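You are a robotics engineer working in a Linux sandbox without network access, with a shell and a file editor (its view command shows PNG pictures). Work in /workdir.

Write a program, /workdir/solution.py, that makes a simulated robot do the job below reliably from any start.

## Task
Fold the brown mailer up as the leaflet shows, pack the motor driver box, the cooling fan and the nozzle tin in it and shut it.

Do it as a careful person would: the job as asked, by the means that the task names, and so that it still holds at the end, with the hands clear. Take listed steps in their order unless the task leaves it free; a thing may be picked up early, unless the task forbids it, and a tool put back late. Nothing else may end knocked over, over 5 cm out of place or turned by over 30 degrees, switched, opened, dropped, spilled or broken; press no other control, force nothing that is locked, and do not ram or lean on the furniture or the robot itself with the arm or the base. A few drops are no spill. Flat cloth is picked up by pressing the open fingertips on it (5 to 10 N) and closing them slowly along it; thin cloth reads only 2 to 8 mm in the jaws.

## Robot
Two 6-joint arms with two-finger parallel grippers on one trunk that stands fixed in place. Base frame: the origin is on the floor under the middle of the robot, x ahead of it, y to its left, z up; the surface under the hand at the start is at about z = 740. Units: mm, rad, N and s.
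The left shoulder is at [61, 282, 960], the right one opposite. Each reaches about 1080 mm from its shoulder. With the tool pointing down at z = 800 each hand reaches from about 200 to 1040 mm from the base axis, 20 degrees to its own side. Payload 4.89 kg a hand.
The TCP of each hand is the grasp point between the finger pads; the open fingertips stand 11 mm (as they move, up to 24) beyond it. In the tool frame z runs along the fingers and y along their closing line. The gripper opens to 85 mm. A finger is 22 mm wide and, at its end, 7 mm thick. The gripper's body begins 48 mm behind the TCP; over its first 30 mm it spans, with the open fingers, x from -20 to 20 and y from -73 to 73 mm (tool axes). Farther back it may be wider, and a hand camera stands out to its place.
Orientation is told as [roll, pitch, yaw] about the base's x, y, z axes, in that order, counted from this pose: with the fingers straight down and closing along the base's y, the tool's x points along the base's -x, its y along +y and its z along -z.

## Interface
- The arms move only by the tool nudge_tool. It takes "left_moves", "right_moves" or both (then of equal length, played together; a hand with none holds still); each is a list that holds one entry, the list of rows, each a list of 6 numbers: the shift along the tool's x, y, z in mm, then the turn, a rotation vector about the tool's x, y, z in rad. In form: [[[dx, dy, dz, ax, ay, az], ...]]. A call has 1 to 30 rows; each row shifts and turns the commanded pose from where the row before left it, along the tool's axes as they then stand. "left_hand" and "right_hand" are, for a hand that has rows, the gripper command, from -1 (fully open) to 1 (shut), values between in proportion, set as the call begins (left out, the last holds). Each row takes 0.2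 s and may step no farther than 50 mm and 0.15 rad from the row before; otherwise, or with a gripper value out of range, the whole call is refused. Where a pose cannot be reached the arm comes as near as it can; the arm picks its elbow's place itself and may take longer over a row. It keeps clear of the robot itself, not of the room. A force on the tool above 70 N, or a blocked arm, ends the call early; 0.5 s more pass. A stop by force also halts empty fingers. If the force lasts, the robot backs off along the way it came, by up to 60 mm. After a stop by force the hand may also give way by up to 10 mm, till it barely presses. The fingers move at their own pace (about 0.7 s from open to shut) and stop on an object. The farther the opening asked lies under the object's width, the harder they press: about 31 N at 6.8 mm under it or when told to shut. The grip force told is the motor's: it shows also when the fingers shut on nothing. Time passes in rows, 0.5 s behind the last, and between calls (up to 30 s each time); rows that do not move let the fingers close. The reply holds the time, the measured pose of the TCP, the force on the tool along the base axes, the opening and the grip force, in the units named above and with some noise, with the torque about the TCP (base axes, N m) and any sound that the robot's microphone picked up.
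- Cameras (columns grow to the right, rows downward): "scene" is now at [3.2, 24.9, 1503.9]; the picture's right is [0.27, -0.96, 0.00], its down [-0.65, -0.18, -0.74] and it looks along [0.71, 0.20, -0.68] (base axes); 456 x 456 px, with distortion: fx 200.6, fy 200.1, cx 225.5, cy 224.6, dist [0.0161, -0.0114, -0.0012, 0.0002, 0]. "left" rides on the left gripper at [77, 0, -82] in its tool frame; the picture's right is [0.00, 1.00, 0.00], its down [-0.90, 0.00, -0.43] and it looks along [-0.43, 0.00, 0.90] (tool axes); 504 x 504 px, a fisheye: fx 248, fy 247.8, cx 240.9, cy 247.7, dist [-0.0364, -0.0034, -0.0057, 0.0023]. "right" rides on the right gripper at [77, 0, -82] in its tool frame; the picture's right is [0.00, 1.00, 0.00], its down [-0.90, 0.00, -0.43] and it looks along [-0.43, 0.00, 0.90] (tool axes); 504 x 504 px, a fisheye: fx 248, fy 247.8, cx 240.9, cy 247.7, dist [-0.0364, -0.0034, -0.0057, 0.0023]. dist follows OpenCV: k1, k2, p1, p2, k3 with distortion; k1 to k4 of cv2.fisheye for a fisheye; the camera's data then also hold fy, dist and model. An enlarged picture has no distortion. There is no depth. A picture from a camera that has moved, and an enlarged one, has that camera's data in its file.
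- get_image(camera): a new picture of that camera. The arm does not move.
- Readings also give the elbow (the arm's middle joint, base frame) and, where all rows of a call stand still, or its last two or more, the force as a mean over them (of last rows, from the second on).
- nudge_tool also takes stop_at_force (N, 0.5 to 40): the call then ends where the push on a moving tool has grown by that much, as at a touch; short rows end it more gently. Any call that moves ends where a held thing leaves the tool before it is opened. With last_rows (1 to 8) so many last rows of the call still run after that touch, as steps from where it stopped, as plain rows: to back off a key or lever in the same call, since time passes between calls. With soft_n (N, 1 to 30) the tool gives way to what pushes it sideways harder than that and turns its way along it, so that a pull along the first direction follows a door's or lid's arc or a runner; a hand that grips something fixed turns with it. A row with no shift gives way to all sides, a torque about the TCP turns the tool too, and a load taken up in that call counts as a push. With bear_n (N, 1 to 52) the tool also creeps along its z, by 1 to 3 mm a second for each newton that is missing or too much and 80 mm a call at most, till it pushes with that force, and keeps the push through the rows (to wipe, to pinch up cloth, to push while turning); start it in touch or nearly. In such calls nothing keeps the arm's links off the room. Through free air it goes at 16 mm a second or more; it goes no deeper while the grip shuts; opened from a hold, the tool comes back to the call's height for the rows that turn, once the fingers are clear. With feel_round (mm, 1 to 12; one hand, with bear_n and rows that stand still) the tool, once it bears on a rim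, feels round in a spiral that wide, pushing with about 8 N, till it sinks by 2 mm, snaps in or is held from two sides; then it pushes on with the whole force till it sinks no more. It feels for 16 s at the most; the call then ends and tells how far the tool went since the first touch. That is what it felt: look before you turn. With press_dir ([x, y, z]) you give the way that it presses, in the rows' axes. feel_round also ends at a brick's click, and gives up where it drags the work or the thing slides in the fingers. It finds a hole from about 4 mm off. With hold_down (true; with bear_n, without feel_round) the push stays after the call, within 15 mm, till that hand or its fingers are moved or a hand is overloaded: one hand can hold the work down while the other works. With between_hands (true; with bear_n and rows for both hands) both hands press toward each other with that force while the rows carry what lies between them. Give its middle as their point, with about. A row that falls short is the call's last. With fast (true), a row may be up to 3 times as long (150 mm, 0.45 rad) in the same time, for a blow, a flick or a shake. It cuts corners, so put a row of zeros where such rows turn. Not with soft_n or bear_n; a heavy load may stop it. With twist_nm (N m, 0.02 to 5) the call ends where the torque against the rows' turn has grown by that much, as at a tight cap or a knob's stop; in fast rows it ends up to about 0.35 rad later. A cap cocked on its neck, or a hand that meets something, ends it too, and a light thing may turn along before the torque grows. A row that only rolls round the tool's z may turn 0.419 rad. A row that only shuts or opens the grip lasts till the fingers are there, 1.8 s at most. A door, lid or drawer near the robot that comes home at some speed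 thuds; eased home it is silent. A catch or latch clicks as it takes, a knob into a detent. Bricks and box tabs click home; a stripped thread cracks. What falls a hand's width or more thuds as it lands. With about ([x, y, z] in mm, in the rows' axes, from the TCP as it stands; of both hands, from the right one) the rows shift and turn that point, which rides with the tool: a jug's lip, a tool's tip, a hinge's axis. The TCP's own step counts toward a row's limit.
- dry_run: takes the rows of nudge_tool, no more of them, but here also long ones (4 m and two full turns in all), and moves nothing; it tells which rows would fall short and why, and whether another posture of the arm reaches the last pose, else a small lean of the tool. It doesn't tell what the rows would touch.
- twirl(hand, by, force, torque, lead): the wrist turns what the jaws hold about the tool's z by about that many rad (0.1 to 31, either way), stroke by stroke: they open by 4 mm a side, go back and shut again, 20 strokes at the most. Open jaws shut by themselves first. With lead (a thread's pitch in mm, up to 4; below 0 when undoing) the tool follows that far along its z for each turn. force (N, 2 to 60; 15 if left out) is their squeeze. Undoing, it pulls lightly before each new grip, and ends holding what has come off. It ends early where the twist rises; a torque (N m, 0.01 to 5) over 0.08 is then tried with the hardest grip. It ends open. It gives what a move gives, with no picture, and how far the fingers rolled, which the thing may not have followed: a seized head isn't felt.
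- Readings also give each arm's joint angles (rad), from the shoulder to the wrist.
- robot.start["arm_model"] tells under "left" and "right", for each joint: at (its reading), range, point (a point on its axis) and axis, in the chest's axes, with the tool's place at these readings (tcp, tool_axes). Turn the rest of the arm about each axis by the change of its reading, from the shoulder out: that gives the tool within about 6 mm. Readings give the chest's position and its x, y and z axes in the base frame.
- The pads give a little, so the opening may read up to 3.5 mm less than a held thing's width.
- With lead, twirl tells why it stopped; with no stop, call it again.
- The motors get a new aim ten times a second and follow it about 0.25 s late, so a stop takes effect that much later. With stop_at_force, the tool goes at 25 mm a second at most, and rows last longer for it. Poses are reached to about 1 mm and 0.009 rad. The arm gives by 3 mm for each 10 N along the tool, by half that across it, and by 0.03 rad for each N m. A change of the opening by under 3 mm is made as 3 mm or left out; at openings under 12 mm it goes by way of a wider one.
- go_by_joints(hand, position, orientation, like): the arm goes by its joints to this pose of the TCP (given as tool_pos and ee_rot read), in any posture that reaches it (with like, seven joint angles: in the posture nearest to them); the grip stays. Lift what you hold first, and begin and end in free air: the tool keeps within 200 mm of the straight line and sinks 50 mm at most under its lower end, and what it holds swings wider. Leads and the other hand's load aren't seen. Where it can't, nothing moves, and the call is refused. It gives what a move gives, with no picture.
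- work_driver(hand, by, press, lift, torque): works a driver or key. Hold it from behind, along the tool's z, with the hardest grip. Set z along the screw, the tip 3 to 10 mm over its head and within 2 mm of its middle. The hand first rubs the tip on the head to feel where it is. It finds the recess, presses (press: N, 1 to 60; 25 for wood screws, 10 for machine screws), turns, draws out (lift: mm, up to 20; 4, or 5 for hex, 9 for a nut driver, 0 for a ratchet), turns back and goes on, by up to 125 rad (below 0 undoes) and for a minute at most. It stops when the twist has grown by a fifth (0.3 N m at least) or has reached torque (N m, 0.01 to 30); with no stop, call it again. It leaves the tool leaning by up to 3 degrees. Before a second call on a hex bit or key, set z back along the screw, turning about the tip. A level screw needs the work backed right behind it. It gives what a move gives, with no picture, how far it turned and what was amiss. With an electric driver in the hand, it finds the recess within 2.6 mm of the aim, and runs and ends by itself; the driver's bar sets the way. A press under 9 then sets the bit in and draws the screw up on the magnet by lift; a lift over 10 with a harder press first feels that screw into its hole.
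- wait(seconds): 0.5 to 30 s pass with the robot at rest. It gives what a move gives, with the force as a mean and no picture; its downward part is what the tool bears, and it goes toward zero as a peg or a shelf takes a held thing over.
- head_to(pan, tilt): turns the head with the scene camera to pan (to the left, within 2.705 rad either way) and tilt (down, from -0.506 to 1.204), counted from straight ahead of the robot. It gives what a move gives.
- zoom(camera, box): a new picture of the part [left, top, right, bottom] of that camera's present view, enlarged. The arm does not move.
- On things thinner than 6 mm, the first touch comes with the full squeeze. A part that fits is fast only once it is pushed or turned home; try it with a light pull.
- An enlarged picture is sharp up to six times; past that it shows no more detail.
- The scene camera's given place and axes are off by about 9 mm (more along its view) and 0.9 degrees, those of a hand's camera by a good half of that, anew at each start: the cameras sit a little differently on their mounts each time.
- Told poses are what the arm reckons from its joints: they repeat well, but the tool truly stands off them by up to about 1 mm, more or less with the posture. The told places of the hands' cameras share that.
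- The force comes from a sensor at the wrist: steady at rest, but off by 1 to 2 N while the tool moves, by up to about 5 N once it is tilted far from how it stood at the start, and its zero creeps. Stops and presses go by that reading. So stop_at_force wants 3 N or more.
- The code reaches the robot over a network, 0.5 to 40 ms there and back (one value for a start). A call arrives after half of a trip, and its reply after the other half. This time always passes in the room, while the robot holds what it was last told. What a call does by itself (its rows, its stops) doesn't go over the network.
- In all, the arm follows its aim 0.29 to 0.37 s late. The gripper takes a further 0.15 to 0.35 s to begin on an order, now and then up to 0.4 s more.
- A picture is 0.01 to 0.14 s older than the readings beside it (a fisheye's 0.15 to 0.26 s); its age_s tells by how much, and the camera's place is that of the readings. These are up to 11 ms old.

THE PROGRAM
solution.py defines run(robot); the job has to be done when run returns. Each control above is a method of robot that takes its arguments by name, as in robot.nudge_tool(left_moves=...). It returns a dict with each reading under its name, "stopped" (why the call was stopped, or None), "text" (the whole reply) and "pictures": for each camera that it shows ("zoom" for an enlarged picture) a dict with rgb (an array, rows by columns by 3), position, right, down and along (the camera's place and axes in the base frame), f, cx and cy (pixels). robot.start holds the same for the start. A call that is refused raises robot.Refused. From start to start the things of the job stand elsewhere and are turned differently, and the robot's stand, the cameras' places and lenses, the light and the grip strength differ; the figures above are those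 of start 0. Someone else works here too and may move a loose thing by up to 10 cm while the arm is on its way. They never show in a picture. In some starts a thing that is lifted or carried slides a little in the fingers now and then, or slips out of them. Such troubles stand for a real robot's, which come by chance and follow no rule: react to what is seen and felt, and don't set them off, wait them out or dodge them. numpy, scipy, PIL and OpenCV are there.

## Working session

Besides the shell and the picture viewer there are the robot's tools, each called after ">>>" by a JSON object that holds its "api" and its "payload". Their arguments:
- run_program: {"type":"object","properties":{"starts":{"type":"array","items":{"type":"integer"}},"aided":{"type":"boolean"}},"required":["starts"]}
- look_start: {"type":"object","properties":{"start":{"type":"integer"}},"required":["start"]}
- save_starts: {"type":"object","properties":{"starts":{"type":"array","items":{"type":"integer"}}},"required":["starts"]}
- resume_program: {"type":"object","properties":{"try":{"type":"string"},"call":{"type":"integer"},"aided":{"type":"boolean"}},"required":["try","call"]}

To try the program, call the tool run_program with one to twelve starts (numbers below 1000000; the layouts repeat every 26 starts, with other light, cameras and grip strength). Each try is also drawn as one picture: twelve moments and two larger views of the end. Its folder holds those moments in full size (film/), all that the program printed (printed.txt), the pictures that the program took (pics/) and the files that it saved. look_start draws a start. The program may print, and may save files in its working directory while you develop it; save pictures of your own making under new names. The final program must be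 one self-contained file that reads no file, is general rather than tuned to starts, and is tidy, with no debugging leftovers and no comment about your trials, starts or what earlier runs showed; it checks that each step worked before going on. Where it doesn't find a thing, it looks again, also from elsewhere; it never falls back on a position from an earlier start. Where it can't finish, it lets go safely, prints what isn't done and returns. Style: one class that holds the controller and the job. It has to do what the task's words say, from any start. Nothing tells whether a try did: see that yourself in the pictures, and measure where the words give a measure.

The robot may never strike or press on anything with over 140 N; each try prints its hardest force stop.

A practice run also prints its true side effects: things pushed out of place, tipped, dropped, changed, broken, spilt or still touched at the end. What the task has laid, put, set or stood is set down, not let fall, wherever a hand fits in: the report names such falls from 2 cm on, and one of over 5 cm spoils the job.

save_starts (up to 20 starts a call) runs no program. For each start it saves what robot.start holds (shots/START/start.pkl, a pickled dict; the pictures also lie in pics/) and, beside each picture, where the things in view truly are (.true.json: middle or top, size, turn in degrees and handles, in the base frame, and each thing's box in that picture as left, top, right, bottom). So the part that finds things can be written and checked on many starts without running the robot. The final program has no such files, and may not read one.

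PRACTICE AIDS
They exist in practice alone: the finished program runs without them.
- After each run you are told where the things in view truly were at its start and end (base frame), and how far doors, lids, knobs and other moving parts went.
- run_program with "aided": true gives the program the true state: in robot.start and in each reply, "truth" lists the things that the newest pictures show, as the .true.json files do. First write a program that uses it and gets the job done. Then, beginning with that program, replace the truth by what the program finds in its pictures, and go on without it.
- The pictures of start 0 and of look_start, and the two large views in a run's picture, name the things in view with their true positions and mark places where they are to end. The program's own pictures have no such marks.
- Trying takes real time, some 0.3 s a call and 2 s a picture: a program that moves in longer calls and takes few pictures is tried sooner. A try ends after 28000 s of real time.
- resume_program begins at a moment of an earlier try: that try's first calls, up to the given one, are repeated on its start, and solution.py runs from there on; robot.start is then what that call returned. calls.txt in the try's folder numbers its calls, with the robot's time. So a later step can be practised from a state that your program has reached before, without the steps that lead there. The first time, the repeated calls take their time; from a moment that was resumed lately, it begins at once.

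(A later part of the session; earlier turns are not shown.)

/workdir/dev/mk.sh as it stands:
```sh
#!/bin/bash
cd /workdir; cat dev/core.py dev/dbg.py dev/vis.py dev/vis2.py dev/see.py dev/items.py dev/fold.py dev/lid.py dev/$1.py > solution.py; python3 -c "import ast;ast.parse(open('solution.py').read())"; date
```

```bash
cd /workdir && cat dev/lid.py dev/t.py dev/st.py; ls runs | tail -20
```

```text
class Shutting(Folding):
    def on_lid(self, name, angles, u, v, z, att):
        point, rot = on_panel(name, {**self.angles, **angles}, u, v, z)
        return point, rot @ att

    def crease_tuck(self):
        """Bends the tuck flap over, and with it brings the lid upright."""
        def grip(lid, tuck, away=0.0):
            return self.on_lid("tuck", {"lid": lid, "tuck": tuck}, 42 + 0.77 * away, 262 + 0.64 * away, HALF, attitude(40, 90, 40))
        side = self.lid_side()
        self.brace(-side)
        self.locate(lid=self.angles["lid"])
        lid, tuck = self.angles["lid"], min(self.angles.get("tuck", 0), 58)
        self.go(side, [((200, 120, 250), attitude(0, 30, 30))])
        self.go(side, [grip(lid, tuck, 75), grip(lid, tuck, 60)], 50)
        self.go(side, [grip(lid, tuck)], step=20)
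        self.pinch(side)
        back = min(lid, -28)
        self.go(side, [grip(*bend) for bend in np.linspace((lid, tuck), (back, 112), 15)[1:]])
        self.go(side, [grip(*bend) for bend in np.linspace((back, 112), (38, 46), 11)[1:]])
        self.log('lid bent', side)
        self.go(side, [grip(*bend) for bend in np.linspace((38, 46), (0, 56), 6)[1:]])
        self.still(side, 1, 30)
        self.go(side, [grip(0, 56, 70)], step=25)
        self.angles["tuck"] = 55
        self.expect("lid", 0, -15)
        self.expect("tuck", 55, 35)

    def fold_wing(self, side):
        """Bends a wing over between the fingers and then squeezes it flat on the lid; it springs back to square."""
        def grip(wing, away=0.0):
            return self.on_lid("right_wing", {"right_wing": wing}, 110 + 0.57 * away, 188 + 0.82 * away, HALF, attitude(55, 90, 55))

        def astride(u, z, pace=None):
            return (*self.on_lid("lid", {}, u, 184 + 0.25 * (u - 42), z, attitude(26, 90, 26)), pace)
        name = f"{HAND[side]}_wing"
        self.let_go(side, 60)
        self.go(side, [((215, 50, 210), attitude(0, 55, 10))])
        self.brace(-side)
        self.locate(**{"lid": self.angles["lid"], name: self.angles.get(name, 0)})
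        wing = self.angles[name]
        self.go(side, [grip(wing, 75), grip(wing, 60)], 56)
        self.go(side, [grip(wing)], step=20)
        self.go(side, [grip(wing)] * 4 + [grip(a) for a in np.linspace(wing, 120, 15)[1:]], 7)
        self.log('wing bent', side)
        self.go(side, [grip(a) for a in range(112, 55, -8)])
        self.still(side, 1, 36)
        self.go(side, [grip(56, 65)], step=25)
        self.expect(name, 56, 42)
        self.go(side, [astride(155, 45), astride(135, 27), astride(105, 27, 15), astride(80, 27, 8), astride(44, 27, 12)], finger=-1)
        self.log('wing 140', side)
        self.go(side, [astride(44, HALF, 3)] + [astride(44, HALF)] * 6, 0)
        self.log('wing flat', side)
        flat = 5 < self.width(side) < 12
        self.go(side, [astride(44, 9, 3), astride(44, 9), astride(100, 9, 14), astride(170, 9)], 36)
        self.expect(name, 94, 78)
        if not flat:
            raise Setback(f"the {HAND[side]} wing was not squeezed flat")

    def shut_lid(self):
        """One finger lowers the lid while the other keeps the tuck flap bent in; then the lid is pressed home."""
        def on_top(lid, back, lean):
            return self.on_lid("lid", {"lid": lid}, 0, 235.1 - back, 0, np.eye(3))[0], attitude(90, lean, -90)

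        def astride(lid, tuck, reach):
            front = self.on_lid("tuck", {"lid": lid, "tuck": tuck}, 0, 235.1 + reach, 0, np.eye(3))[0]
            corner, rot = self.on_lid("lid", {"lid": lid}, 0, 235.1, 0, np.eye(3))
            _, along, below = (front - corner) @ rot
            back = math.sqrt(56 ** 2 - below ** 2) - along
            _, ahead, up = front - on_top(lid, back, 0)[0]
            return on_top(lid, back, math.degrees(math.atan2(-up, -ahead)))
        self.brace(1)
        self.go(-1, [((190, 40, 260), attitude(30, 50, 20)), ((80, 40, 300), attitude(70, 10, 0))])
        if self.angles["lid"] < 65:
            begin = min(self.angles["lid"] - 12, 30)
            point, att = on_top(begin, 15, 0)
            self.go(-1, [(point + 85 * UP, att), (point, att, 20)], 85, finger=1)
            self.go(-1, [on_top(lid, 15, -0.47 * max(lid, 0)) for lid in np.linspace(begin, 38, 14)], finger=1)
            self.go(-1, [(*on_top(38, 15, -18), 5)] * 2, 56, finger=1)
            bend = [astride(47, tuck, 47) for tuck in (*range(55, 106, 5), 109, 113)]
            self.go(-1, [on_top(47, 15, -9)] + bend, finger=1, step=6)
            self.log('tuck 113', -1)
            self.go(-1, [astride(lid, 113, 47 - (lid - 47) * 0.42) for lid in (50, 53, 56, 59, 62, 66)], finger=1)
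            self.log('lid 66', -1)
            down = ((68, 15), (72, 10), (77, 5), (82, 0), (86, -3), (90, -4))
            self.go(-1, [on_top(lid, 48, lean) for lid, lean in down], finger=1, step=4)
            self.log('lid 90', -1)
            self.let_go(-1, 40)
        self.go(-1, [((0, -40, 125), attitude(90)), ((0, -40, 95), attitude(90), 15)], 0)
        self.bear(-1, -UP, 12, rows=14)
        self.log('lid pressed', -1)
        home = self.tip(-1)[2] < 75
        self.let_go(-1, 70)
        self.let_go(1, 60)
        self.rest(1, -1)
        self.angles["tuck"] = 90
        self.locked.update(PANELS)
        self.expect("lid", 90, 85)
        self.expect("tuck", 90, 75)
        if not home:
            raise Setback("the lid does not go home")

    def withdraw(self):
        """Sets down what is carried and draws both hands back the way they point, the one that holds the mailer last."""
        for side in sorted(HAND, key=lambda side: side in self.holding):
            hand = HAND[side]
            with contextlib.suppress(Setback):
                if side in self.holding:
                    self.let_go(side, 80)
                elif self.load and self.load[1] == side:
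                    self.put_back()
                elif self.pose(hand)[0][2] < TABLE + 260:
                    pos, rot = self.pose(hand)
                    gripping = self.width(side) > self.opening[hand] + 1.5 or 0 < self.opening[hand] < 12
                    wider = min(85, self.width(side) + 14) if gripping else None
                    self.move({hand: [(pos, rot)] * 3 + [(pos - 90 * rot[:, 2], rot)]}, 15, {hand: wider})
            with contextlib.suppress(Setback):
                if self.table:
                    self.rest(side)
        self.load = None

    def insist(self, step, *args):
        """Does a step; if it goes wrong, lets go, looks anew and does it again."""
        for _ in range(TRIES - 1):
            try:
                return step(*args)
            except Setback as trouble:
                print(f"Trying again, because {trouble}.")
                self.log('trouble'); self.snap()
                self.withdraw()
                if step != self.survey:
                    self.locate(**{name: self.angles.get(name, 0) for name in PANELS if name not in self.locked | {"base"}})
                    self.find_items([name for name in ITEMS if name not in self.packed], self.overview())
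        return step(*args)

    def run(self):
        steps = [("find the mailer and the items", self.survey)]
        steps += [(f"set the {name} aside", self.clear_away, name) for name in ITEMS]
        steps += [("slide the blank within reach", self.drag), ("raise the back wall", self.raise_back), ("raise the front wall", self.raise_front)]
        for side, hand in HAND.items():
            steps += [(f"fold the {hand} {wall} ear in", self.fold_ear, side, wall) for wall in ("front", "back")]
            steps += [(f"roll and lock the {hand} side", self.close_side, side)]
        steps += [(f"pack the {name}", self.stow, name) for name in ITEMS]
        steps += [("fold the tuck flap", self.crease_tuck)]
        steps += [(f"fold the {hand} wing", self.fold_wing, side) for side, hand in HAND.items()]
        steps += [("shut the lid", self.shut_lid)]
        steps = self.pick_steps(steps)
        for done, (what, step, *args) in enumerate(steps):
            self.log('STEP ' + what)
            try:
                self.insist(step, *args)
            except (Setback, self.robot.Refused) as trouble:
                print(f"Stopped, because {trouble}. Not done: {'; '.join(what for what, *_ in steps[done:])}.")
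                self.log('trouble'); self.snap()
                self.withdraw()
                return
        print("The mailer is folded, packed and shut.")
import sys
exec(open('/workdir/dev/geo.py').read())
for f in ('vis','vis2','see','items','fold','lid'): exec(open(f'/workdir/dev/{f}.py').read())
class F2(Fake):
    def __init__(s): super().__init__(); s.el={}; s.warn=[]; s.pl={}; s.plant=vec(0,-2000)
    def nudge_tool(s,**a):
        for h in s.A:
            if h+'_moves' not in a: continue
            p,R=s.P[h]; q=s.q[h]
            for r in a[h+'_moves'][0]:
                p=p+R@vec(*r[:3]); R=R@Rotation.from_rotvec(r[3:]).as_matrix()
                q,ok=s.A[h].ik(p,R,q); k=(s.n+1,h[0]); s.el[k]=min(s.el.get(k,999),np.degrees(q[3]) if ok else 0)
                if h=='right':
                    P=s.A[h].fk(q)[2]; Q=np.r_[np.linspace(P[2],P[3],12),P[4:]]; Q=Q[Q[:,2]<1100]
                    if len(Q): Q=Q@spin(s.table[0])-(*s.table[1:],0); m=Q[:,1]-np.clip(-Q[:,0]-150,0,100)*0.4+np.clip(Q[:,0],0,999); s.pl[k]=min(s.pl.get(k,(999,)),(round(m.min()),*map(int,Q[m.argmin()])))
        import io,contextlib
        with contextlib.redirect_stdout(io.StringIO()) as f: r=super().nudge_tool(**a)
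        s.warn+=f.getvalue().splitlines(); return r
class J(Shutting):
    def log(s,tag,*a,**k): s.tags[s.robot.n]=tag
    def snap(s,**k): pass
    def locate(s,**e): s.angles.update(e); return 0
    def pinch(s,side): s.still(side,1,0); s.log('pinched')
    def width(s,side):
        f=sys._getframe(1).f_code.co_name
        return {'pinch_side':9,'lock_side':9,'fold_wing':8}.get(f,s.opening[HAND[side]])
    def holds(s,*a): return True
    def bear(s,side,way,newtons,*a,**k):
        if newtons==50: s.clicks+=2
        super().bear(side,way,0.01,*a,**k)
        if newtons==12: s.go(side,[((0,-40,70),attitude(90))])
    def look(s,*a): return None
    def match(s,name,view,centre,*a): return 0.9,s.places[name][0] if name not in s.packed else in_base(s.place,vec(*SLOTS[name],0))[:2],s.yaw+90
def make(x,y,yaw,table=(0,570,-600)):
    j=J(F2()); j.tags={}; j.origin=vec(x,y,TABLE); j.yaw=yaw; j.table=j.robot.table=table; j.robot.plant=(spin(table[0])@vec(table[1]-350,table[2]-120,0))[:2]; j.rest(1,-1); return j
def sim(x,y,yaw,table=(0,570,-600),top=6):
    j=make(x,y,yaw,table)
    j.raise_back(); j.raise_front()
    for side in (1,-1): j.fold_ear(side,'front'); j.fold_ear(side,'back'); j.close_side(side)
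    j.rest(1,-1); j.crease_tuck(); j.fold_wing(1); j.fold_wing(-1); j.shut_lid()
    nxt=lambda n:next((j.tags[k] for k in sorted(j.tags) if k>=n),'')
    print((x,y,yaw),[(f'{k[1]}{k[0]}:{nxt(k[0])}',round(v)) for k,v in sorted(j.robot.el.items(),key=lambda t:t[1])[:top]],len(j.robot.warn),[w[5:45] for w in j.robot.warn[:2]])
    print('   plant',[(f'{k[0]}:{nxt(k[0])}',v[1:]) for k,v in sorted(j.robot.pl.items(),key=lambda t:t[1])[:top+3]])
    return j
exec(sys.argv[1])
# st.py run n : python source of the job's state at the locate that ended with call n
import sys,pickle,numpy as np
l=[l for l in pickle.load(open(f'/workdir/runs/{sys.argv[1]}/locs.pkl','rb')) if l['n']==int(sys.argv[2])][0]
st=l.get('state') or dict(origin=np.r_[l['est'][:2],740],yaw=l['est'][2],angles=l['angles'],mounts=l['mounts'])
np.set_printoptions(precision=6); print('array=np.array\nSTATE='+repr(st).replace('dtype=float32','dtype=np.float32'))
043_start28
043_start41
044_start26
045_start26
046_start26
047_start28
047_start30
047_start33
047_start41
048_start41
048_start52
048_start53
048_start54
048_start56
048_start58
048_start61
048_start68
048_start71
048_start74
049_start56
```

```bash
cd /workdir && dev/mk.sh e18 && nproc && free -g
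```

```text
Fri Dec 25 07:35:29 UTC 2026
2
               total        used        free      shared  buff/cache   available
Mem:               3           0           2           0           0           3
Swap:              0           0           0
```

>>> {"api": "run_program", "payload": {"starts": [68,61,53,29,31,33,34,36,37,38,40,43], "aided": true}}

```text
start 68: the program ran to its end; ended at 823 s after 587 calls; force stops 0; side effects: none; picture: runs/050_start68/film.png
truly, at the start (base frame, mm): brown mailer middle [818.0, -38.0, 741.0], turned 20.0 degrees; motor driver box middle [736.0, 377.0, 748.0], turned -46.0 degrees; brown mailer inside top [817.0, -34.0, 743.0], turned 20.0 degrees; cooling fan middle [806.0, -303.0, 748.0], turned -136.0 degrees; nozzle tin middle [712.0, -386.0, 748.0], turned -64.0 degrees; brown mailer tuck flap middle [727.0, 212.0, 741.0], turned to -0.0 degrees (shut 90.0, open 0.0); brown mailer left lid wing middle [660.0, 96.0, 741.0], turned to 0.0 degrees (shut 90.0, open 0.0); brown mailer lid middle [757.0, 132.0, 741.0], turned to -0.0 degrees (shut 90.0, open 0.0); brown mailer right lid wing middle [853.0, 166.0, 741.0], turned to 0.0 degrees (shut 90.0, open 0.0); brown mailer left back ear middle [684.0, 9.0, 741.0], turned to 0.0 degrees (shut 90.0, open 0.0); brown mailer back wall middle [787.0, 48.0, 741.0], turned to -0.0 degrees (shut 90.0, open 0.0); brown mailer left front ear middle [745.0, -160.0, 741.0], turned to -0.0 degrees (shut 90.0, open 0.0); brown mailer right back ear middle [891.0, 84.0, 741.0], turned to 0.0 degrees (shut 90.0, open 0.0); brown mailer left inner wall middle [632.0, -106.0, 741.0], turned to -0.0 degrees (shut 90.0, open 0.0); brown mailer left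 wall top middle [667.0, -93.0, 741.0], turned to -0.0 degrees (shut 90.0, open 0.0); brown mailer left outer wall middle [702.0, -80.0, 741.0], turned to -0.0 degrees (shut 90.0, open 0.0)
truly, at the end (base frame, mm): brown mailer middle [705.0, 19.0, 741.0], turned -97.0 degrees; brown mailer right wall top middle [695.0, -66.0, 810.0], turned to 93.2 degrees (shut 90.0, open 0.0); brown mailer left wall top middle [715.0, 103.0, 810.0], turned to 93.3 degrees (shut 90.0, open 0.0); brown mailer right outer wall middle [694.0, -69.0, 776.0], turned to 89.6 degrees (shut 90.0, open 0.0); brown mailer right front ear middle [663.0, -62.0, 775.0], turned to 89.5 degrees (shut 90.0, open 0.0); brown mailer right lid wing middle [698.0, -56.0, 783.0], turned to 94.3 degrees (shut 90.0, open 0.0); brown mailer left outer wall middle [716.0, 107.0, 776.0], turned to 89.6 degrees (shut 90.0, open 0.0); brown mailer right inner wall middle [695.0, -62.0, 776.0], turned to 86.2 degrees (shut 90.0, open 0.0); brown mailer left lid wing middle [716.0, 93.0, 783.0], turned to 94.6 degrees (shut 90.0, open 0.0); brown mailer left inner wall middle [715.0, 100.0, 776.0], turned to 86.1 degrees (shut 90.0, open 0.0); brown mailer lid middle [705.0, 19.0, 808.0], turned to 91.5 degrees (shut 90.0, open 0.0); brown mailer front wall middle [649.0, 26.0, 776.0], turned to 89.4 degrees (shut 90.0, open 0.0); brown mailer tuck flap middle [652.0, 25.0, 775.0], turned to 88.1 degrees (shut 90.0, open 0.0)
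truly, parts that move: brown mailer tuck flap turns from 90 (shut) to 0 (open) degrees: -0 at the start, -0 to 113.3 on the way, 88.1 at the end; brown mailer left lid wing turns from 90 (shut) to 0 (open) degrees: 0 at the start, 0 to 172 on the way, 94.6 at the end; brown mailer lid turns from 90 (shut) to 0 (open) degrees: -0 at the start, -69.3 to 91.5 on the way, 91.5 at the end; brown mailer right lid wing turns from 90 (shut) to 0 (open) degrees: 0 at the start, 0 to 172 on the way, 94.3 at the end; brown mailer left back ear turns from 90 (shut) to 0 (open) degrees: 0 at the start, -71.4 to 172 on the way, 89.5 at the end; brown mailer back wall turns from 90 (shut) to 0 (open) degrees: -0 at the start, -0 to 159.6 on the way, 90.9 at the end; brown mailer left front ear turns from 90 (shut) to 0 (open) degrees: -0 at the start, -78.9 to 172 on the way, 89.5 at the end; brown mailer right back ear turns from 90 (shut) to 0 (open) degrees: 0 at the start, -71.4 to 168.9 on the way, 89.5 at the end
  >> 56 the left forearm leant on something, up to 7 N
  >> 58 the left forearm leant on something, up to 23 N
  >> 59 the left forearm leant on something, up to 26 N
Trying again, because stopped in row 2 (left hand): the arm was blocked; the commanded pose is now the measured one.
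trouble #59 t82 off[0.3 0.5 0. ]
  >> 254 heard: click, click
  >> 310 heard: click, click
  >> 330 the left forearm leant on something, up to 6 N
  >> 332 the left forearm leant on something, up to 4 N
  >> 514 the left forearm leant on something, up to 30 N
Trying again, because stopped in row 4 (left hand): the arm was blocked; the commanded pose is now the measured one.
trouble #514 t721 off[ 5.1 -1.4  1.2]
  >> 518 the left forearm leant on something, up to 57 N
  >> 519 the left forearm leant on something, up to 18 N
The mailer is folded, packed and shut.

start 61: the program ran to its end; ended at 784 s after 581 calls; force stops 0; side effects: none; picture: runs/050_start61/film.png
truly, at the start (base frame, mm): brown mailer middle [775.0, 57.0, 741.0], turned -126.0 degrees; motor driver box middle [671.0, 286.0, 748.0], turned -148.0 degrees; brown mailer inside top [778.0, 54.0, 743.0], turned -126.0 degrees; cooling fan middle [682.0, -228.0, 748.0], turned -171.0 degrees; nozzle tin middle [803.0, -251.0, 748.0], turned 165.0 degrees; brown mailer right inner wall middle [658.0, -103.0, 741.0], turned to 0.0 degrees (shut 90.0, open 0.0); brown mailer right wall top middle [680.0, -73.0, 741.0], turned to 0.0 degrees (shut 90.0, open 0.0); brown mailer right outer wall middle [702.0, -43.0, 741.0], turned to -0.0 degrees (shut 90.0, open 0.0); brown mailer right front ear middle [638.0, 21.0, 741.0], turned to -0.0 degrees (shut 90.0, open 0.0); brown mailer front wall middle [702.0, 110.0, 741.0], turned to 0.0 degrees (shut 90.0, open 0.0); brown mailer right back ear middle [782.0, -85.0, 741.0], turned to 0.0 degrees (shut 90.0, open 0.0); brown mailer left front ear middle [768.0, 198.0, 741.0], turned to -0.0 degrees (shut 90.0, open 0.0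); brown mailer right lid wing middle [860.0, -133.0, 741.0], turned to 0.0 degrees (shut 90.0, open 0.0); brown mailer left outer wall middle [848.0, 156.0, 741.0], turned to -0.0 degrees (shut 90.0, open 0.0); brown mailer back wall middle [848.0, 3.0, 741.0], turned to -0.0 degrees (shut 90.0, open 0.0); brown mailer left wall top middle [870.0, 186.0, 741.0], turned to 0.0 degrees (shut 90.0, open 0.0)
truly, at the end (base frame, mm): brown mailer middle [697.0, 38.0, 741.0], turned -99.0 degrees; brown mailer right wall top middle [684.0, -46.0, 810.0], turned to 93.8 degrees (shut 90.0, open 0.0); brown mailer left wall top middle [710.0, 122.0, 810.0], turned to 93.1 degrees (shut 90.0, open 0.0); brown mailer right front ear middle [653.0, -41.0, 775.0], turned to 89.5 degrees (shut 90.0, open 0.0); brown mailer right outer wall middle [684.0, -49.0, 776.0], turned to 89.6 degrees (shut 90.0, open 0.0); brown mailer right lid wing middle [687.0, -37.0, 783.0], turned to 93.7 degrees (shut 90.0, open 0.0); brown mailer right inner wall middle [685.0, -42.0, 776.0], turned to 85.6 degrees (shut 90.0, open 0.0); brown mailer left outer wall middle [710.0, 126.0, 776.0], turned to 89.6 degrees (shut 90.0, open 0.0); brown mailer left lid wing middle [710.0, 112.0, 783.0], turned to 94.3 degrees (shut 90.0, open 0.0); brown mailer left inner wall middle [709.0, 118.0, 776.0], turned to 86.3 degrees (shut 90.0, open 0.0); brown mailer lid middle [697.0, 38.0, 808.0], turned to 91.5 degrees (shut 90.0, open 0.0); brown mailer front wall middle [641.0, 47.0, 776.0], turned to 89.3 degrees (shut 90.0, open 0.0); brown mailer tuck flap middle [644.0, 46.0, 775.0], turned to 88.1 degrees (shut 90.0, open 0.0)
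truly, parts that move: brown mailer right inner wall turns from 90 (shut) to 0 (open) degrees: 0 at the start, 0 to 131.8 on the way, 85.6 at the end; brown mailer right wall top turns from 90 (shut) to 0 (open) degrees: 0 at the start, -1.1 to 95 on the way, 93.8 at the end; brown mailer right outer wall turns from 90 (shut) to 0 (open) degrees: -0 at the start, -0 to 90.4 on the way, 89.6 at the end; brown mailer right front ear turns from 90 (shut) to 0 (open) degrees: -0 at the start, -78.9 to 170.7 on the way, 89.5 at the end; brown mailer front wall turns from 90 (shut) to 0 (open) degrees: 0 at the start, 0 to 161.8 on the way, 89.3 at the end; brown mailer right back ear turns from 90 (shut) to 0 (open) degrees: 0 at the start, -72.5 to 168.2 on the way, 89.5 at the end; brown mailer left front ear turns from 90 (shut) to 0 (open) degrees: -0 at the start, -78.9 to 172 on the way, 89.5 at the end; brown mailer right lid wing turns from 90 (shut) to 0 (open) degrees: 0 at the start, 0 to 172 on the way, 93.7 at the end
  >> 256 heard: click, click
  >> 314 heard: click, click
Trying again, because stopped in row 4 (right hand): the held thing left the tool; the commanded pose is now the measured one.
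trouble #411 t561 off[-0.3 -0.1  0.2]
The mailer is folded, packed and shut.

start 53: the program ran to its end; ended at 876 s after 643 calls; force stops 1, the hardest at 70 N; side effects: none; picture: runs/050_start53/film.png
truly, at the start (base frame, mm): brown mailer middle [769.0, 45.0, 741.0], turned -61.0 degrees; motor driver box middle [794.0, 341.0, 748.0], turned 162.0 degrees; brown mailer inside top [772.0, 47.0, 743.0], turned -61.0 degrees; cooling fan middle [801.0, -265.0, 748.0], turned 129.0 degrees; nozzle tin middle [719.0, -225.0, 748.0], turned -152.0 degrees; brown mailer left inner wall middle [672.0, 218.0, 741.0], turned to 0.0 degrees (shut 90.0, open 0.0); brown mailer left wall top middle [690.0, 185.0, 741.0], turned to 0.0 degrees (shut 90.0, open 0.0); brown mailer left outer wall middle [709.0, 152.0, 741.0], turned to -0.0 degrees (shut 90.0, open 0.0); brown mailer left back ear middle [793.0, 185.0, 741.0], turned to 0.0 degrees (shut 90.0, open 0.0); brown mailer left lid wing middle [876.0, 222.0, 741.0], turned to 0.0 degrees (shut 90.0, open 0.0); brown mailer left front ear middle [637.0, 97.0, 741.0], turned to -0.0 degrees (shut 90.0, open 0.0); brown mailer right front ear middle [744.0, -95.0, 741.0], turned to -0.0 degrees (shut 90.0, open 0.0); brown mailer back wall middle [848.0, 89.0, 741.0], turned to -0.0 degrees (shut 90.0, open 0.0); brown mailer lid middle [926.0, 133.0, 741.0], turned to -0.0 degrees (shut 90.0, open 0.0)
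truly, at the end (base frame, mm): brown mailer middle [710.0, 9.0, 741.0], turned -99.0 degrees; brown mailer right wall top middle [697.0, -75.0, 810.0], turned to 94.0 degrees (shut 90.0, open 0.0); brown mailer left wall top middle [723.0, 94.0, 810.0], turned to 92.9 degrees (shut 90.0, open 0.0); brown mailer right outer wall middle [697.0, -78.0, 776.0], turned to 89.6 degrees (shut 90.0, open 0.0); brown mailer right front ear middle [666.0, -70.0, 775.0], turned to 89.5 degrees (shut 90.0, open 0.0); brown mailer right lid wing middle [701.0, -65.0, 783.0], turned to 93.6 degrees (shut 90.0, open 0.0); brown mailer left outer wall middle [723.0, 97.0, 776.0], turned to 89.6 degrees (shut 90.0, open 0.0); brown mailer right inner wall middle [698.0, -71.0, 776.0], turned to 85.4 degrees (shut 90.0, open 0.0); brown mailer left lid wing middle [723.0, 83.0, 783.0], turned to 95.2 degrees (shut 90.0, open 0.0); brown mailer left inner wall middle [722.0, 90.0, 776.0], turned to 86.5 degrees (shut 90.0, open 0.0); brown mailer lid middle [711.0, 9.0, 808.0], turned to 91.5 degrees (shut 90.0, open 0.0); brown mailer front wall middle [654.0, 18.0, 776.0], turned to 89.4 degrees (shut 90.0, open 0.0); brown mailer tuck flap middle [657.0, 17.0, 775.0], turned to 88.1 degrees (shut 90.0, open 0.0)
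truly, parts that move: brown mailer left inner wall turns from 90 (shut) to 0 (open) degrees: 0 at the start, -0.1 to 135.9 on the way, 86.5 at the end; brown mailer left wall top turns from 90 (shut) to 0 (open) degrees: 0 at the start, -1.3 to 94.4 on the way, 92.9 at the end; brown mailer left outer wall turns from 90 (shut) to 0 (open) degrees: -0 at the start, -0 to 90.5 on the way, 89.6 at the end; brown mailer left back ear turns from 90 (shut) to 0 (open) degrees: 0 at the start, -61 to 172 on the way, 89.5 at the end; brown mailer left lid wing turns from 90 (shut) to 0 (open) degrees: 0 at the start, 0 to 172 on the way, 95.2 at the end; brown mailer left front ear turns from 90 (shut) to 0 (open) degrees: -0 at the start, -78.8 to 172 on the way, 89.5 at the end; brown mailer right front ear turns from 90 (shut) to 0 (open) degrees: -0 at the start, -78.8 to 169.6 on the way, 89.5 at the end; brown mailer back wall turns from 90 (shut) to 0 (open) degrees: -0 at the start, -0 to 156.7 on the way, 90.9 at the end
  >> 266 heard: click, click
Trying again, because stopped in row 9 (right hand): the force on the tool passed its limit at 70 N (the readings are from after the stop); the commanded pose is now the measured one.
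trouble #275 t384 off[ 4.1  1.1 -0.3] tilt3
  >> 277 the left forearm leant on something, up to 71 N
  >> 278 the left forearm leant on something, up to 28 N
  >> 279 the left forearm leant on something, up to 4 N
  >> 280 the left forearm leant on something, up to 6 N
  >> 353 heard: click, click
The mailer is folded, packed and shut.

start 29: the program ran to its end; ended at 705 s after 522 calls; force stops 0; side effects: none; picture: runs/050_start29/film.png
truly, at the start (base frame, mm): brown mailer middle [714.0, 204.0, 741.0], turned -44.0 degrees; motor driver box middle [699.0, 542.0, 748.0], turned -56.0 degrees; brown mailer inside top [717.0, 207.0, 743.0], turned -44.0 degrees; cooling fan middle [660.0, -30.0, 748.0], turned -170.0 degrees; nozzle tin middle [636.0, -168.0, 748.0], turned 129.0 degrees; brown mailer left inner wall middle [572.0, 342.0, 741.0], turned to -0.0 degrees (shut 90.0, open 0.0); brown mailer left wall top middle [599.0, 316.0, 741.0], turned to -0.0 degrees (shut 90.0, open 0.0); brown mailer left outer wall middle [626.0, 290.0, 741.0], turned to -0.0 degrees (shut 90.0, open 0.0); brown mailer left front ear middle [573.0, 216.0, 741.0], turned to -0.0 degrees (shut 90.0, open 0.0); brown mailer left back ear middle [697.0, 345.0, 741.0], turned to 0.0 degrees (shut 90.0, open 0.0); brown mailer left lid wing middle [766.0, 405.0, 741.0], turned to 0.0 degrees (shut 90.0, open 0.0); brown mailer right front ear middle [732.0, 63.0, 741.0], turned to -0.0 degrees (shut 90.0, open 0.0); brown mailer front wall middle [652.0, 139.0, 741.0], turned to 0.0 degrees (shut 90.0, open 0.0); brown mailer back wall middle [778.0, 270.0, 741.0], turned to -0.0 degrees (shut 90.0, open 0.0)
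truly, at the end (base frame, mm): brown mailer middle [698.0, 79.0, 741.0], turned -97.0 degrees; brown mailer right wall top middle [687.0, -5.0, 810.0], turned to 93.6 degrees (shut 90.0, open 0.0); brown mailer left wall top middle [709.0, 164.0, 810.0], turned to 93.2 degrees (shut 90.0, open 0.0); brown mailer right front ear middle [656.0, -1.0, 775.0], turned to 89.5 degrees (shut 90.0, open 0.0); brown mailer right outer wall middle [686.0, -8.0, 776.0], turned to 89.6 degrees (shut 90.0, open 0.0); brown mailer right lid wing middle [690.0, 5.0, 783.0], turned to 93.9 degrees (shut 90.0, open 0.0); brown mailer right inner wall middle [687.0, -1.0, 776.0], turned to 85.8 degrees (shut 90.0, open 0.0); brown mailer left outer wall middle [709.0, 167.0, 776.0], turned to 89.6 degrees (shut 90.0, open 0.0); brown mailer left lid wing middle [709.0, 153.0, 783.0], turned to 95.1 degrees (shut 90.0, open 0.0); brown mailer left inner wall middle [708.0, 160.0, 776.0], turned to 86.2 degrees (shut 90.0, open 0.0); brown mailer lid middle [698.0, 79.0, 808.0], turned to 91.5 degrees (shut 90.0, open 0.0); brown mailer front wall middle [642.0, 87.0, 776.0], turned to 89.4 degrees (shut 90.0, open 0.0); brown mailer tuck flap middle [645.0, 86.0, 775.0], turned to 88.1 degrees (shut 90.0, open 0.0)
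truly, parts that move: brown mailer left inner wall turns from 90 (shut) to 0 (open) degrees: -0 at the start, -0 to 136.1 on the way, 86.2 at the end; brown mailer left wall top turns from 90 (shut) to 0 (open) degrees: -0 at the start, -1.2 to 94.5 on the way, 93.2 at the end; brown mailer left outer wall turns from 90 (shut) to 0 (open) degrees: -0 at the start, -0 to 90.4 on the way, 89.6 at the end; brown mailer left front ear turns from 90 (shut) to 0 (open) degrees: -0 at the start, -78.8 to 172 on the way, 89.5 at the end; brown mailer left back ear turns from 90 (shut) to 0 (open) degrees: 0 at the start, -73.2 to 171.9 on the way, 89.5 at the end; brown mailer left lid wing turns from 90 (shut) to 0 (open) degrees: 0 at the start, 0 to 172 on the way, 95.1 at the end; brown mailer right front ear turns from 90 (shut) to 0 (open) degrees: -0 at the start, -78.8 to 169.9 on the way, 89.5 at the end; brown mailer front wall turns from 90 (shut) to 0 (open) degrees: 0 at the start, 0 to 161.9 on the way, 89.4 at the end
  >> 233 heard: click, click
  >> 290 heard: click, click
The mailer is folded, packed and shut.

start 31: the program ran to its end; ended at 758 s after 534 calls; force stops 0; side effects: none; picture: runs/050_start31/film.png
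truly, at the start (base frame, mm): brown mailer middle [739.0, 32.0, 741.0], turned -87.0 degrees; motor driver box middle [756.0, 411.0, 748.0], turned 102.0 degrees; brown mailer inside top [743.0, 32.0, 743.0], turned -87.0 degrees; cooling fan middle [908.0, -200.0, 748.0], turned -96.0 degrees; nozzle tin middle [820.0, -271.0, 748.0], turned 49.0 degrees; brown mailer left front ear middle [644.0, 138.0, 741.0], turned to -0.0 degrees (shut 90.0, open 0.0); brown mailer left inner wall middle [730.0, 230.0, 741.0], turned to 0.0 degrees (shut 90.0, open 0.0); brown mailer right inner wall middle [748.0, -166.0, 741.0], turned to 0.0 degrees (shut 90.0, open 0.0); brown mailer left wall top middle [732.0, 193.0, 741.0], turned to 0.0 degrees (shut 90.0, open 0.0); brown mailer right wall top middle [746.0, -129.0, 741.0], turned to 0.0 degrees (shut 90.0, open 0.0); brown mailer right front ear middle [654.0, -82.0, 741.0], turned to -0.0 degrees (shut 90.0, open 0.0); brown mailer left outer wall middle [733.0, 155.0, 741.0], turned to -0.0 degrees (shut 90.0, open 0.0); brown mailer right outer wall middle [744.0, -91.0, 741.0], turned to -0.0 degrees (shut 90.0, open 0.0); brown mailer front wall middle [648.0, 28.0, 741.0], turned to -0.0 degrees (shut 90.0, open 0.0); brown mailer right back ear middle [833.0, -74.0, 741.0], turned to 0.0 degrees (shut 90.0, open 0.0); brown mailer left back ear middle [824.0, 146.0, 741.0], turned to 0.0 degrees (shut 90.0, open 0.0)
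truly, at the end (base frame, mm): brown mailer middle [710.0, 15.0, 741.0], turned -97.0 degrees; brown mailer right wall top middle [700.0, -69.0, 810.0], turned to 93.1 degrees (shut 90.0, open 0.0); brown mailer left wall top middle [720.0, 100.0, 810.0], turned to 93.4 degrees (shut 90.0, open 0.0); brown mailer right outer wall middle [700.0, -73.0, 776.0], turned to 89.6 degrees (shut 90.0, open 0.0); brown mailer right front ear middle [669.0, -65.0, 775.0], turned to 89.5 degrees (shut 90.0, open 0.0); brown mailer left outer wall middle [720.0, 103.0, 776.0], turned to 89.6 degrees (shut 90.0, open 0.0); brown mailer right lid wing middle [703.0, -59.0, 783.0], turned to 94.2 degrees (shut 90.0, open 0.0); brown mailer right inner wall middle [700.0, -65.0, 776.0], turned to 86.3 degrees (shut 90.0, open 0.0); brown mailer left lid wing middle [720.0, 90.0, 783.0], turned to 94.3 degrees (shut 90.0, open 0.0); brown mailer left inner wall middle [719.0, 96.0, 776.0], turned to 86.0 degrees (shut 90.0, open 0.0); brown mailer lid middle [710.0, 15.0, 808.0], turned to 91.5 degrees (shut 90.0, open 0.0); brown mailer front wall middle [653.0, 22.0, 776.0], turned to 89.3 degrees (shut 90.0, open 0.0); brown mailer tuck flap middle [656.0, 22.0, 775.0], turned to 88.1 degrees (shut 90.0, open 0.0)
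truly, parts that move: brown mailer left front ear turns from 90 (shut) to 0 (open) degrees: -0 at the start, -78.8 to 172 on the way, 89.5 at the end; brown mailer left inner wall turns from 90 (shut) to 0 (open) degrees: 0 at the start, -0.1 to 135.4 on the way, 86 at the end; brown mailer right inner wall turns from 90 (shut) to 0 (open) degrees: 0 at the start, 0 to 132 on the way, 86.3 at the end; brown mailer left wall top turns from 90 (shut) to 0 (open) degrees: 0 at the start, -1.3 to 94.6 on the way, 93.4 at the end; brown mailer right wall top turns from 90 (shut) to 0 (open) degrees: 0 at the start, -1.2 to 94.5 on the way, 93.1 at the end; brown mailer right front ear turns from 90 (shut) to 0 (open) degrees: -0 at the start, -78.8 to 167.9 on the way, 89.5 at the end; brown mailer left outer wall turns from 90 (shut) to 0 (open) degrees: -0 at the start, -0 to 90.5 on the way, 89.6 at the end; brown mailer right outer wall turns from 90 (shut) to 0 (open) degrees: -0 at the start, -0 to 90.4 on the way, 89.6 at the end
  >> 243 heard: click, click
  >> 301 heard: click, click
The mailer is folded, packed and shut.

start 33: the program ran to its end; ended at 761 s after 538 calls; force stops 0; side effects: none; picture: runs/050_start33/film.png
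truly, at the start (base frame, mm): brown mailer middle [744.0, 43.0, 741.0], turned -93.0 degrees; motor driver box middle [900.0, 248.0, 748.0], turned 70.0 degrees; brown mailer inside top [748.0, 43.0, 743.0], turned -93.0 degrees; cooling fan middle [982.0, -141.0, 748.0], turned 85.0 degrees; nozzle tin middle [754.0, -243.0, 748.0], turned -169.0 degrees; brown mailer left inner wall middle [752.0, 241.0, 741.0], turned to 0.0 degrees (shut 90.0, open 0.0); brown mailer left wall top middle [751.0, 204.0, 741.0], turned to 0.0 degrees (shut 90.0, open 0.0); brown mailer left outer wall middle [749.0, 166.0, 741.0], turned to -0.0 degrees (shut 90.0, open 0.0); brown mailer left front ear middle [659.0, 157.0, 741.0], turned to -0.0 degrees (shut 90.0, open 0.0); brown mailer right inner wall middle [735.0, -154.0, 741.0], turned to 0.0 degrees (shut 90.0, open 0.0); brown mailer right wall top middle [736.0, -117.0, 741.0], turned to 0.0 degrees (shut 90.0, open 0.0); brown mailer right front ear middle [649.0, -63.0, 741.0], turned to -0.0 degrees (shut 90.0, open 0.0); brown mailer left back ear middle [838.0, 149.0, 741.0], turned to 0.0 degrees (shut 90.0, open 0.0); brown mailer right outer wall middle [738.0, -79.0, 741.0], turned to -0.0 degrees (shut 90.0, open 0.0); brown mailer front wall middle [653.0, 48.0, 741.0], turned to 0.0 degrees (shut 90.0, open 0.0); brown mailer left lid wing middle [928.0, 138.0, 741.0], turned to 0.0 degrees (shut 90.0, open 0.0)
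truly, at the end (base frame, mm): brown mailer middle [697.0, 18.0, 741.0], turned -99.0 degrees; brown mailer right wall top middle [683.0, -66.0, 810.0], turned to 93.7 degrees (shut 90.0, open 0.0); brown mailer left wall top middle [711.0, 103.0, 810.0], turned to 93.0 degrees (shut 90.0, open 0.0); brown mailer right front ear middle [652.0, -60.0, 775.0], turned to 89.5 degrees (shut 90.0, open 0.0); brown mailer right outer wall middle [683.0, -69.0, 776.0], turned to 89.6 degrees (shut 90.0, open 0.0); brown mailer right lid wing middle [687.0, -56.0, 783.0], turned to 94.5 degrees (shut 90.0, open 0.0); brown mailer right inner wall middle [684.0, -62.0, 776.0], turned to 85.7 degrees (shut 90.0, open 0.0); brown mailer left outer wall middle [712.0, 106.0, 776.0], turned to 89.6 degrees (shut 90.0, open 0.0); brown mailer left lid wing middle [711.0, 92.0, 783.0], turned to 94.6 degrees (shut 90.0, open 0.0); brown mailer left inner wall middle [710.0, 99.0, 776.0], turned to 86.4 degrees (shut 90.0, open 0.0); brown mailer lid middle [698.0, 18.0, 808.0], turned to 91.5 degrees (shut 90.0, open 0.0); brown mailer front wall middle [641.0, 28.0, 776.0], turned to 89.4 degrees (shut 90.0, open 0.0); brown mailer tuck flap middle [644.0, 27.0, 775.0], turned to 88.1 degrees (shut 90.0, open 0.0)
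truly, parts that move: brown mailer left inner wall turns from 90 (shut) to 0 (open) degrees: 0 at the start, 0 to 136.3 on the way, 86.4 at the end; brown mailer left wall top turns from 90 (shut) to 0 (open) degrees: 0 at the start, -1.3 to 94.4 on the way, 93 at the end; brown mailer left outer wall turns from 90 (shut) to 0 (open) degrees: -0 at the start, -0 to 90.4 on the way, 89.6 at the end; brown mailer left front ear turns from 90 (shut) to 0 (open) degrees: -0 at the start, -78.8 to 172 on the way, 89.5 at the end; brown mailer right inner wall turns from 90 (shut) to 0 (open) degrees: 0 at the start, 0 to 131.5 on the way, 85.7 at the end; brown mailer right wall top turns from 90 (shut) to 0 (open) degrees: 0 at the start, -1.2 to 95 on the way, 93.7 at the end; brown mailer right front ear turns from 90 (shut) to 0 (open) degrees: -0 at the start, -78.8 to 171.1 on the way, 89.5 at the end; brown mailer left back ear turns from 90 (shut) to 0 (open) degrees: 0 at the start, -69.9 to 170.8 on the way, 89.5 at the end
  >> 249 heard: click, click
  >> 306 heard: click, click
The mailer is folded, packed and shut.

start 34: the program ran to its end; ended at 785 s after 559 calls; force stops 0; side effects: none; picture: runs/050_start34/film.png
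truly, at the start (base frame, mm): brown mailer middle [762.0, -5.0, 741.0], turned -56.0 degrees; motor driver box middle [789.0, 281.0, 748.0], turned -28.0 degrees; brown mailer inside top [766.0, -2.0, 743.0], turned -56.0 degrees; cooling fan middle [743.0, -359.0, 748.0], turned -15.0 degrees; nozzle tin middle [703.0, -251.0, 748.0], turned 138.0 degrees; brown mailer left inner wall middle [652.0, 160.0, 741.0], turned to 0.0 degrees (shut 90.0, open 0.0); brown mailer right front ear middle [750.0, -146.0, 741.0], turned to -0.0 degrees (shut 90.0, open 0.0); brown mailer left wall top middle [672.0, 129.0, 741.0], turned to 0.0 degrees (shut 90.0, open 0.0); brown mailer front wall middle [687.0, -55.0, 741.0], turned to 0.0 degrees (shut 90.0, open 0.0); brown mailer left outer wall middle [694.0, 97.0, 741.0], turned to -0.0 degrees (shut 90.0, open 0.0); brown mailer left front ear middle [627.0, 36.0, 741.0], turned to -0.0 degrees (shut 90.0, open 0.0); brown mailer right outer wall middle [831.0, -107.0, 741.0], turned to -0.0 degrees (shut 90.0, open 0.0); brown mailer left back ear middle [775.0, 137.0, 741.0], turned to 0.0 degrees (shut 90.0, open 0.0); brown mailer right wall top middle [852.0, -138.0, 741.0], turned to 0.0 degrees (shut 90.0, open 0.0); brown mailer right inner wall middle [873.0, -169.0, 741.0], turned to 0.0 degrees (shut 90.0, open 0.0); brown mailer left lid wing middle [855.0, 181.0, 741.0], turned to 0.0 degrees (shut 90.0, open 0.0)
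truly, at the end (base frame, mm): brown mailer middle [712.0, 5.0, 741.0], turned -97.0 degrees; brown mailer right wall top middle [702.0, -79.0, 810.0], turned to 93.5 degrees (shut 90.0, open 0.0); brown mailer left wall top middle [723.0, 90.0, 810.0], turned to 90.8 degrees (shut 90.0, open 0.0); brown mailer right outer wall middle [701.0, -83.0, 776.0], turned to 89.6 degrees (shut 90.0, open 0.0); brown mailer left outer wall middle [724.0, 93.0, 776.0], turned to 89.6 degrees (shut 90.0, open 0.0); brown mailer right front ear middle [670.0, -75.0, 775.0], turned to 89.5 degrees (shut 90.0, open 0.0); brown mailer right lid wing middle [705.0, -69.0, 783.0], turned to 94.7 degrees (shut 90.0, open 0.0); brown mailer left lid wing middle [724.0, 80.0, 783.0], turned to 93.9 degrees (shut 90.0, open 0.0); brown mailer right inner wall middle [702.0, -76.0, 776.0], turned to 85.9 degrees (shut 90.0, open 0.0); brown mailer left inner wall middle [723.0, 86.0, 776.0], turned to 88.6 degrees (shut 90.0, open 0.0); brown mailer lid middle [713.0, 5.0, 808.0], turned to 91.5 degrees (shut 90.0, open 0.0); brown mailer front wall middle [656.0, 12.0, 776.0], turned to 89.4 degrees (shut 90.0, open 0.0); brown mailer tuck flap middle [659.0, 12.0, 775.0], turned to 88.1 degrees (shut 90.0, open 0.0)
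truly, parts that move: brown mailer left inner wall turns from 90 (shut) to 0 (open) degrees: 0 at the start, -0.1 to 135.4 on the way, 88.6 at the end; brown mailer right front ear turns from 90 (shut) to 0 (open) degrees: -0 at the start, -78.9 to 169.8 on the way, 89.5 at the end; brown mailer left wall top turns from 90 (shut) to 0 (open) degrees: 0 at the start, -1.3 to 94.4 on the way, 90.8 at the end; brown mailer front wall turns from 90 (shut) to 0 (open) degrees: 0 at the start, 0 to 161.9 on the way, 89.4 at the end; brown mailer left outer wall turns from 90 (shut) to 0 (open) degrees: -0 at the start, -0 to 90.4 on the way, 89.6 at the end; brown mailer left front ear turns from 90 (shut) to 0 (open) degrees: -0 at the start, -78.9 to 172 on the way, 89.5 at the end; brown mailer right outer wall turns from 90 (shut) to 0 (open) degrees: -0 at the start, -0 to 90.4 on the way, 89.6 at the end; brown mailer left back ear turns from 90 (shut) to 0 (open) degrees: 0 at the start, -75.6 to 171.9 on the way, 89.5 at the end
  >> 234 heard: click, click
  >> 292 heard: click, click
The mailer is folded, packed and shut.

start 36: the program ran to its end; ended at 833 s after 609 calls; force stops 0; side effects: none; picture: runs/050_start36/film.png
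truly, at the start (base frame, mm): brown mailer middle [749.0, 73.0, 741.0], turned -71.0 degrees; motor driver box middle [788.0, 350.0, 748.0], turned 97.0 degrees; brown mailer inside top [753.0, 74.0, 743.0], turned -71.0 degrees; cooling fan middle [833.0, -198.0, 748.0], turned -43.0 degrees; nozzle tin middle [688.0, -224.0, 748.0], turned 6.0 degrees; brown mailer left front ear middle [629.0, 149.0, 741.0], turned to -0.0 degrees (shut 90.0, open 0.0); brown mailer left inner wall middle [686.0, 261.0, 741.0], turned to 0.0 degrees (shut 90.0, open 0.0); brown mailer left wall top middle [698.0, 226.0, 741.0], turned to 0.0 degrees (shut 90.0, open 0.0); brown mailer left outer wall middle [710.0, 190.0, 741.0], turned to -0.0 degrees (shut 90.0, open 0.0); brown mailer front wall middle [663.0, 44.0, 741.0], turned to 0.0 degrees (shut 90.0, open 0.0); brown mailer right front ear middle [699.0, -60.0, 741.0], turned to -0.0 degrees (shut 90.0, open 0.0); brown mailer left back ear middle [799.0, 206.0, 741.0], turned to 0.0 degrees (shut 90.0, open 0.0); brown mailer right inner wall middle [813.0, -115.0, 741.0], turned to 0.0 degrees (shut 90.0, open 0.0); brown mailer right wall top middle [801.0, -79.0, 741.0], turned to 0.0 degrees (shut 90.0, open 0.0); brown mailer right outer wall middle [788.0, -43.0, 741.0], turned to -0.0 degrees (shut 90.0, open 0.0); brown mailer back wall middle [835.0, 102.0, 741.0], turned to -0.0 degrees (shut 90.0, open 0.0)
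truly, at the end (base frame, mm): brown mailer middle [699.0, 17.0, 741.0], turned -95.0 degrees; brown mailer right wall top middle [691.0, -68.0, 810.0], turned to 93.7 degrees (shut 90.0, open 0.0); brown mailer left wall top middle [707.0, 102.0, 810.0], turned to 92.9 degrees (shut 90.0, open 0.0); brown mailer right front ear middle [659.0, -65.0, 775.0], turned to 89.5 degrees (shut 90.0, open 0.0); brown mailer right outer wall middle [690.0, -71.0, 776.0], turned to 89.6 degrees (shut 90.0, open 0.0); brown mailer left outer wall middle [707.0, 105.0, 776.0], turned to 89.6 degrees (shut 90.0, open 0.0); brown mailer right lid wing middle [693.0, -59.0, 783.0], turned to 93.4 degrees (shut 90.0, open 0.0); brown mailer left lid wing middle [707.0, 91.0, 783.0], turned to 94.4 degrees (shut 90.0, open 0.0); brown mailer right inner wall middle [691.0, -64.0, 776.0], turned to 85.7 degrees (shut 90.0, open 0.0); brown mailer left inner wall middle [706.0, 98.0, 776.0], turned to 86.5 degrees (shut 90.0, open 0.0); brown mailer lid middle [699.0, 17.0, 808.0], turned to 91.4 degrees (shut 90.0, open 0.0); brown mailer front wall middle [642.0, 22.0, 776.0], turned to 89.3 degrees (shut 90.0, open 0.0); brown mailer tuck flap middle [645.0, 22.0, 775.0], turned to 88.2 degrees (shut 90.0, open 0.0)
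truly, parts that move: brown mailer left front ear turns from 90 (shut) to 0 (open) degrees: -0 at the start, -78.9 to 172 on the way, 89.5 at the end; brown mailer left inner wall turns from 90 (shut) to 0 (open) degrees: 0 at the start, -0.1 to 136.3 on the way, 86.5 at the end; brown mailer left wall top turns from 90 (shut) to 0 (open) degrees: 0 at the start, -1.1 to 94.3 on the way, 92.9 at the end; brown mailer left outer wall turns from 90 (shut) to 0 (open) degrees: -0 at the start, -0 to 90.4 on the way, 89.6 at the end; brown mailer front wall turns from 90 (shut) to 0 (open) degrees: 0 at the start, 0 to 161.9 on the way, 89.3 at the end; brown mailer right front ear turns from 90 (shut) to 0 (open) degrees: -0 at the start, -78.9 to 168.1 on the way, 89.5 at the end; brown mailer left back ear turns from 90 (shut) to 0 (open) degrees: 0 at the start, -71.9 to 172 on the way, 89.5 at the end; brown mailer right inner wall turns from 90 (shut) to 0 (open) degrees: 0 at the start, 0 to 132.5 on the way, 85.7 at the end
  >> 250 heard: click, click
  >> 307 heard: click, click
Trying again, because stopped in row 8 (right hand): the held thing left the tool; the commanded pose is now the measured one.
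trouble #369 t537 off[-1.  -1.3  0.1]
Trying again, because stopped in row 8 (right hand): the held thing left the tool; the commanded pose is now the measured one.
trouble #439 t615 off[-0.9 -1.3 -0.1]
The mailer is folded, packed and shut.

start 37: the program ran to its end; ended at 844 s after 622 calls; force stops 0; side effects: none; picture: runs/050_start37/film.png
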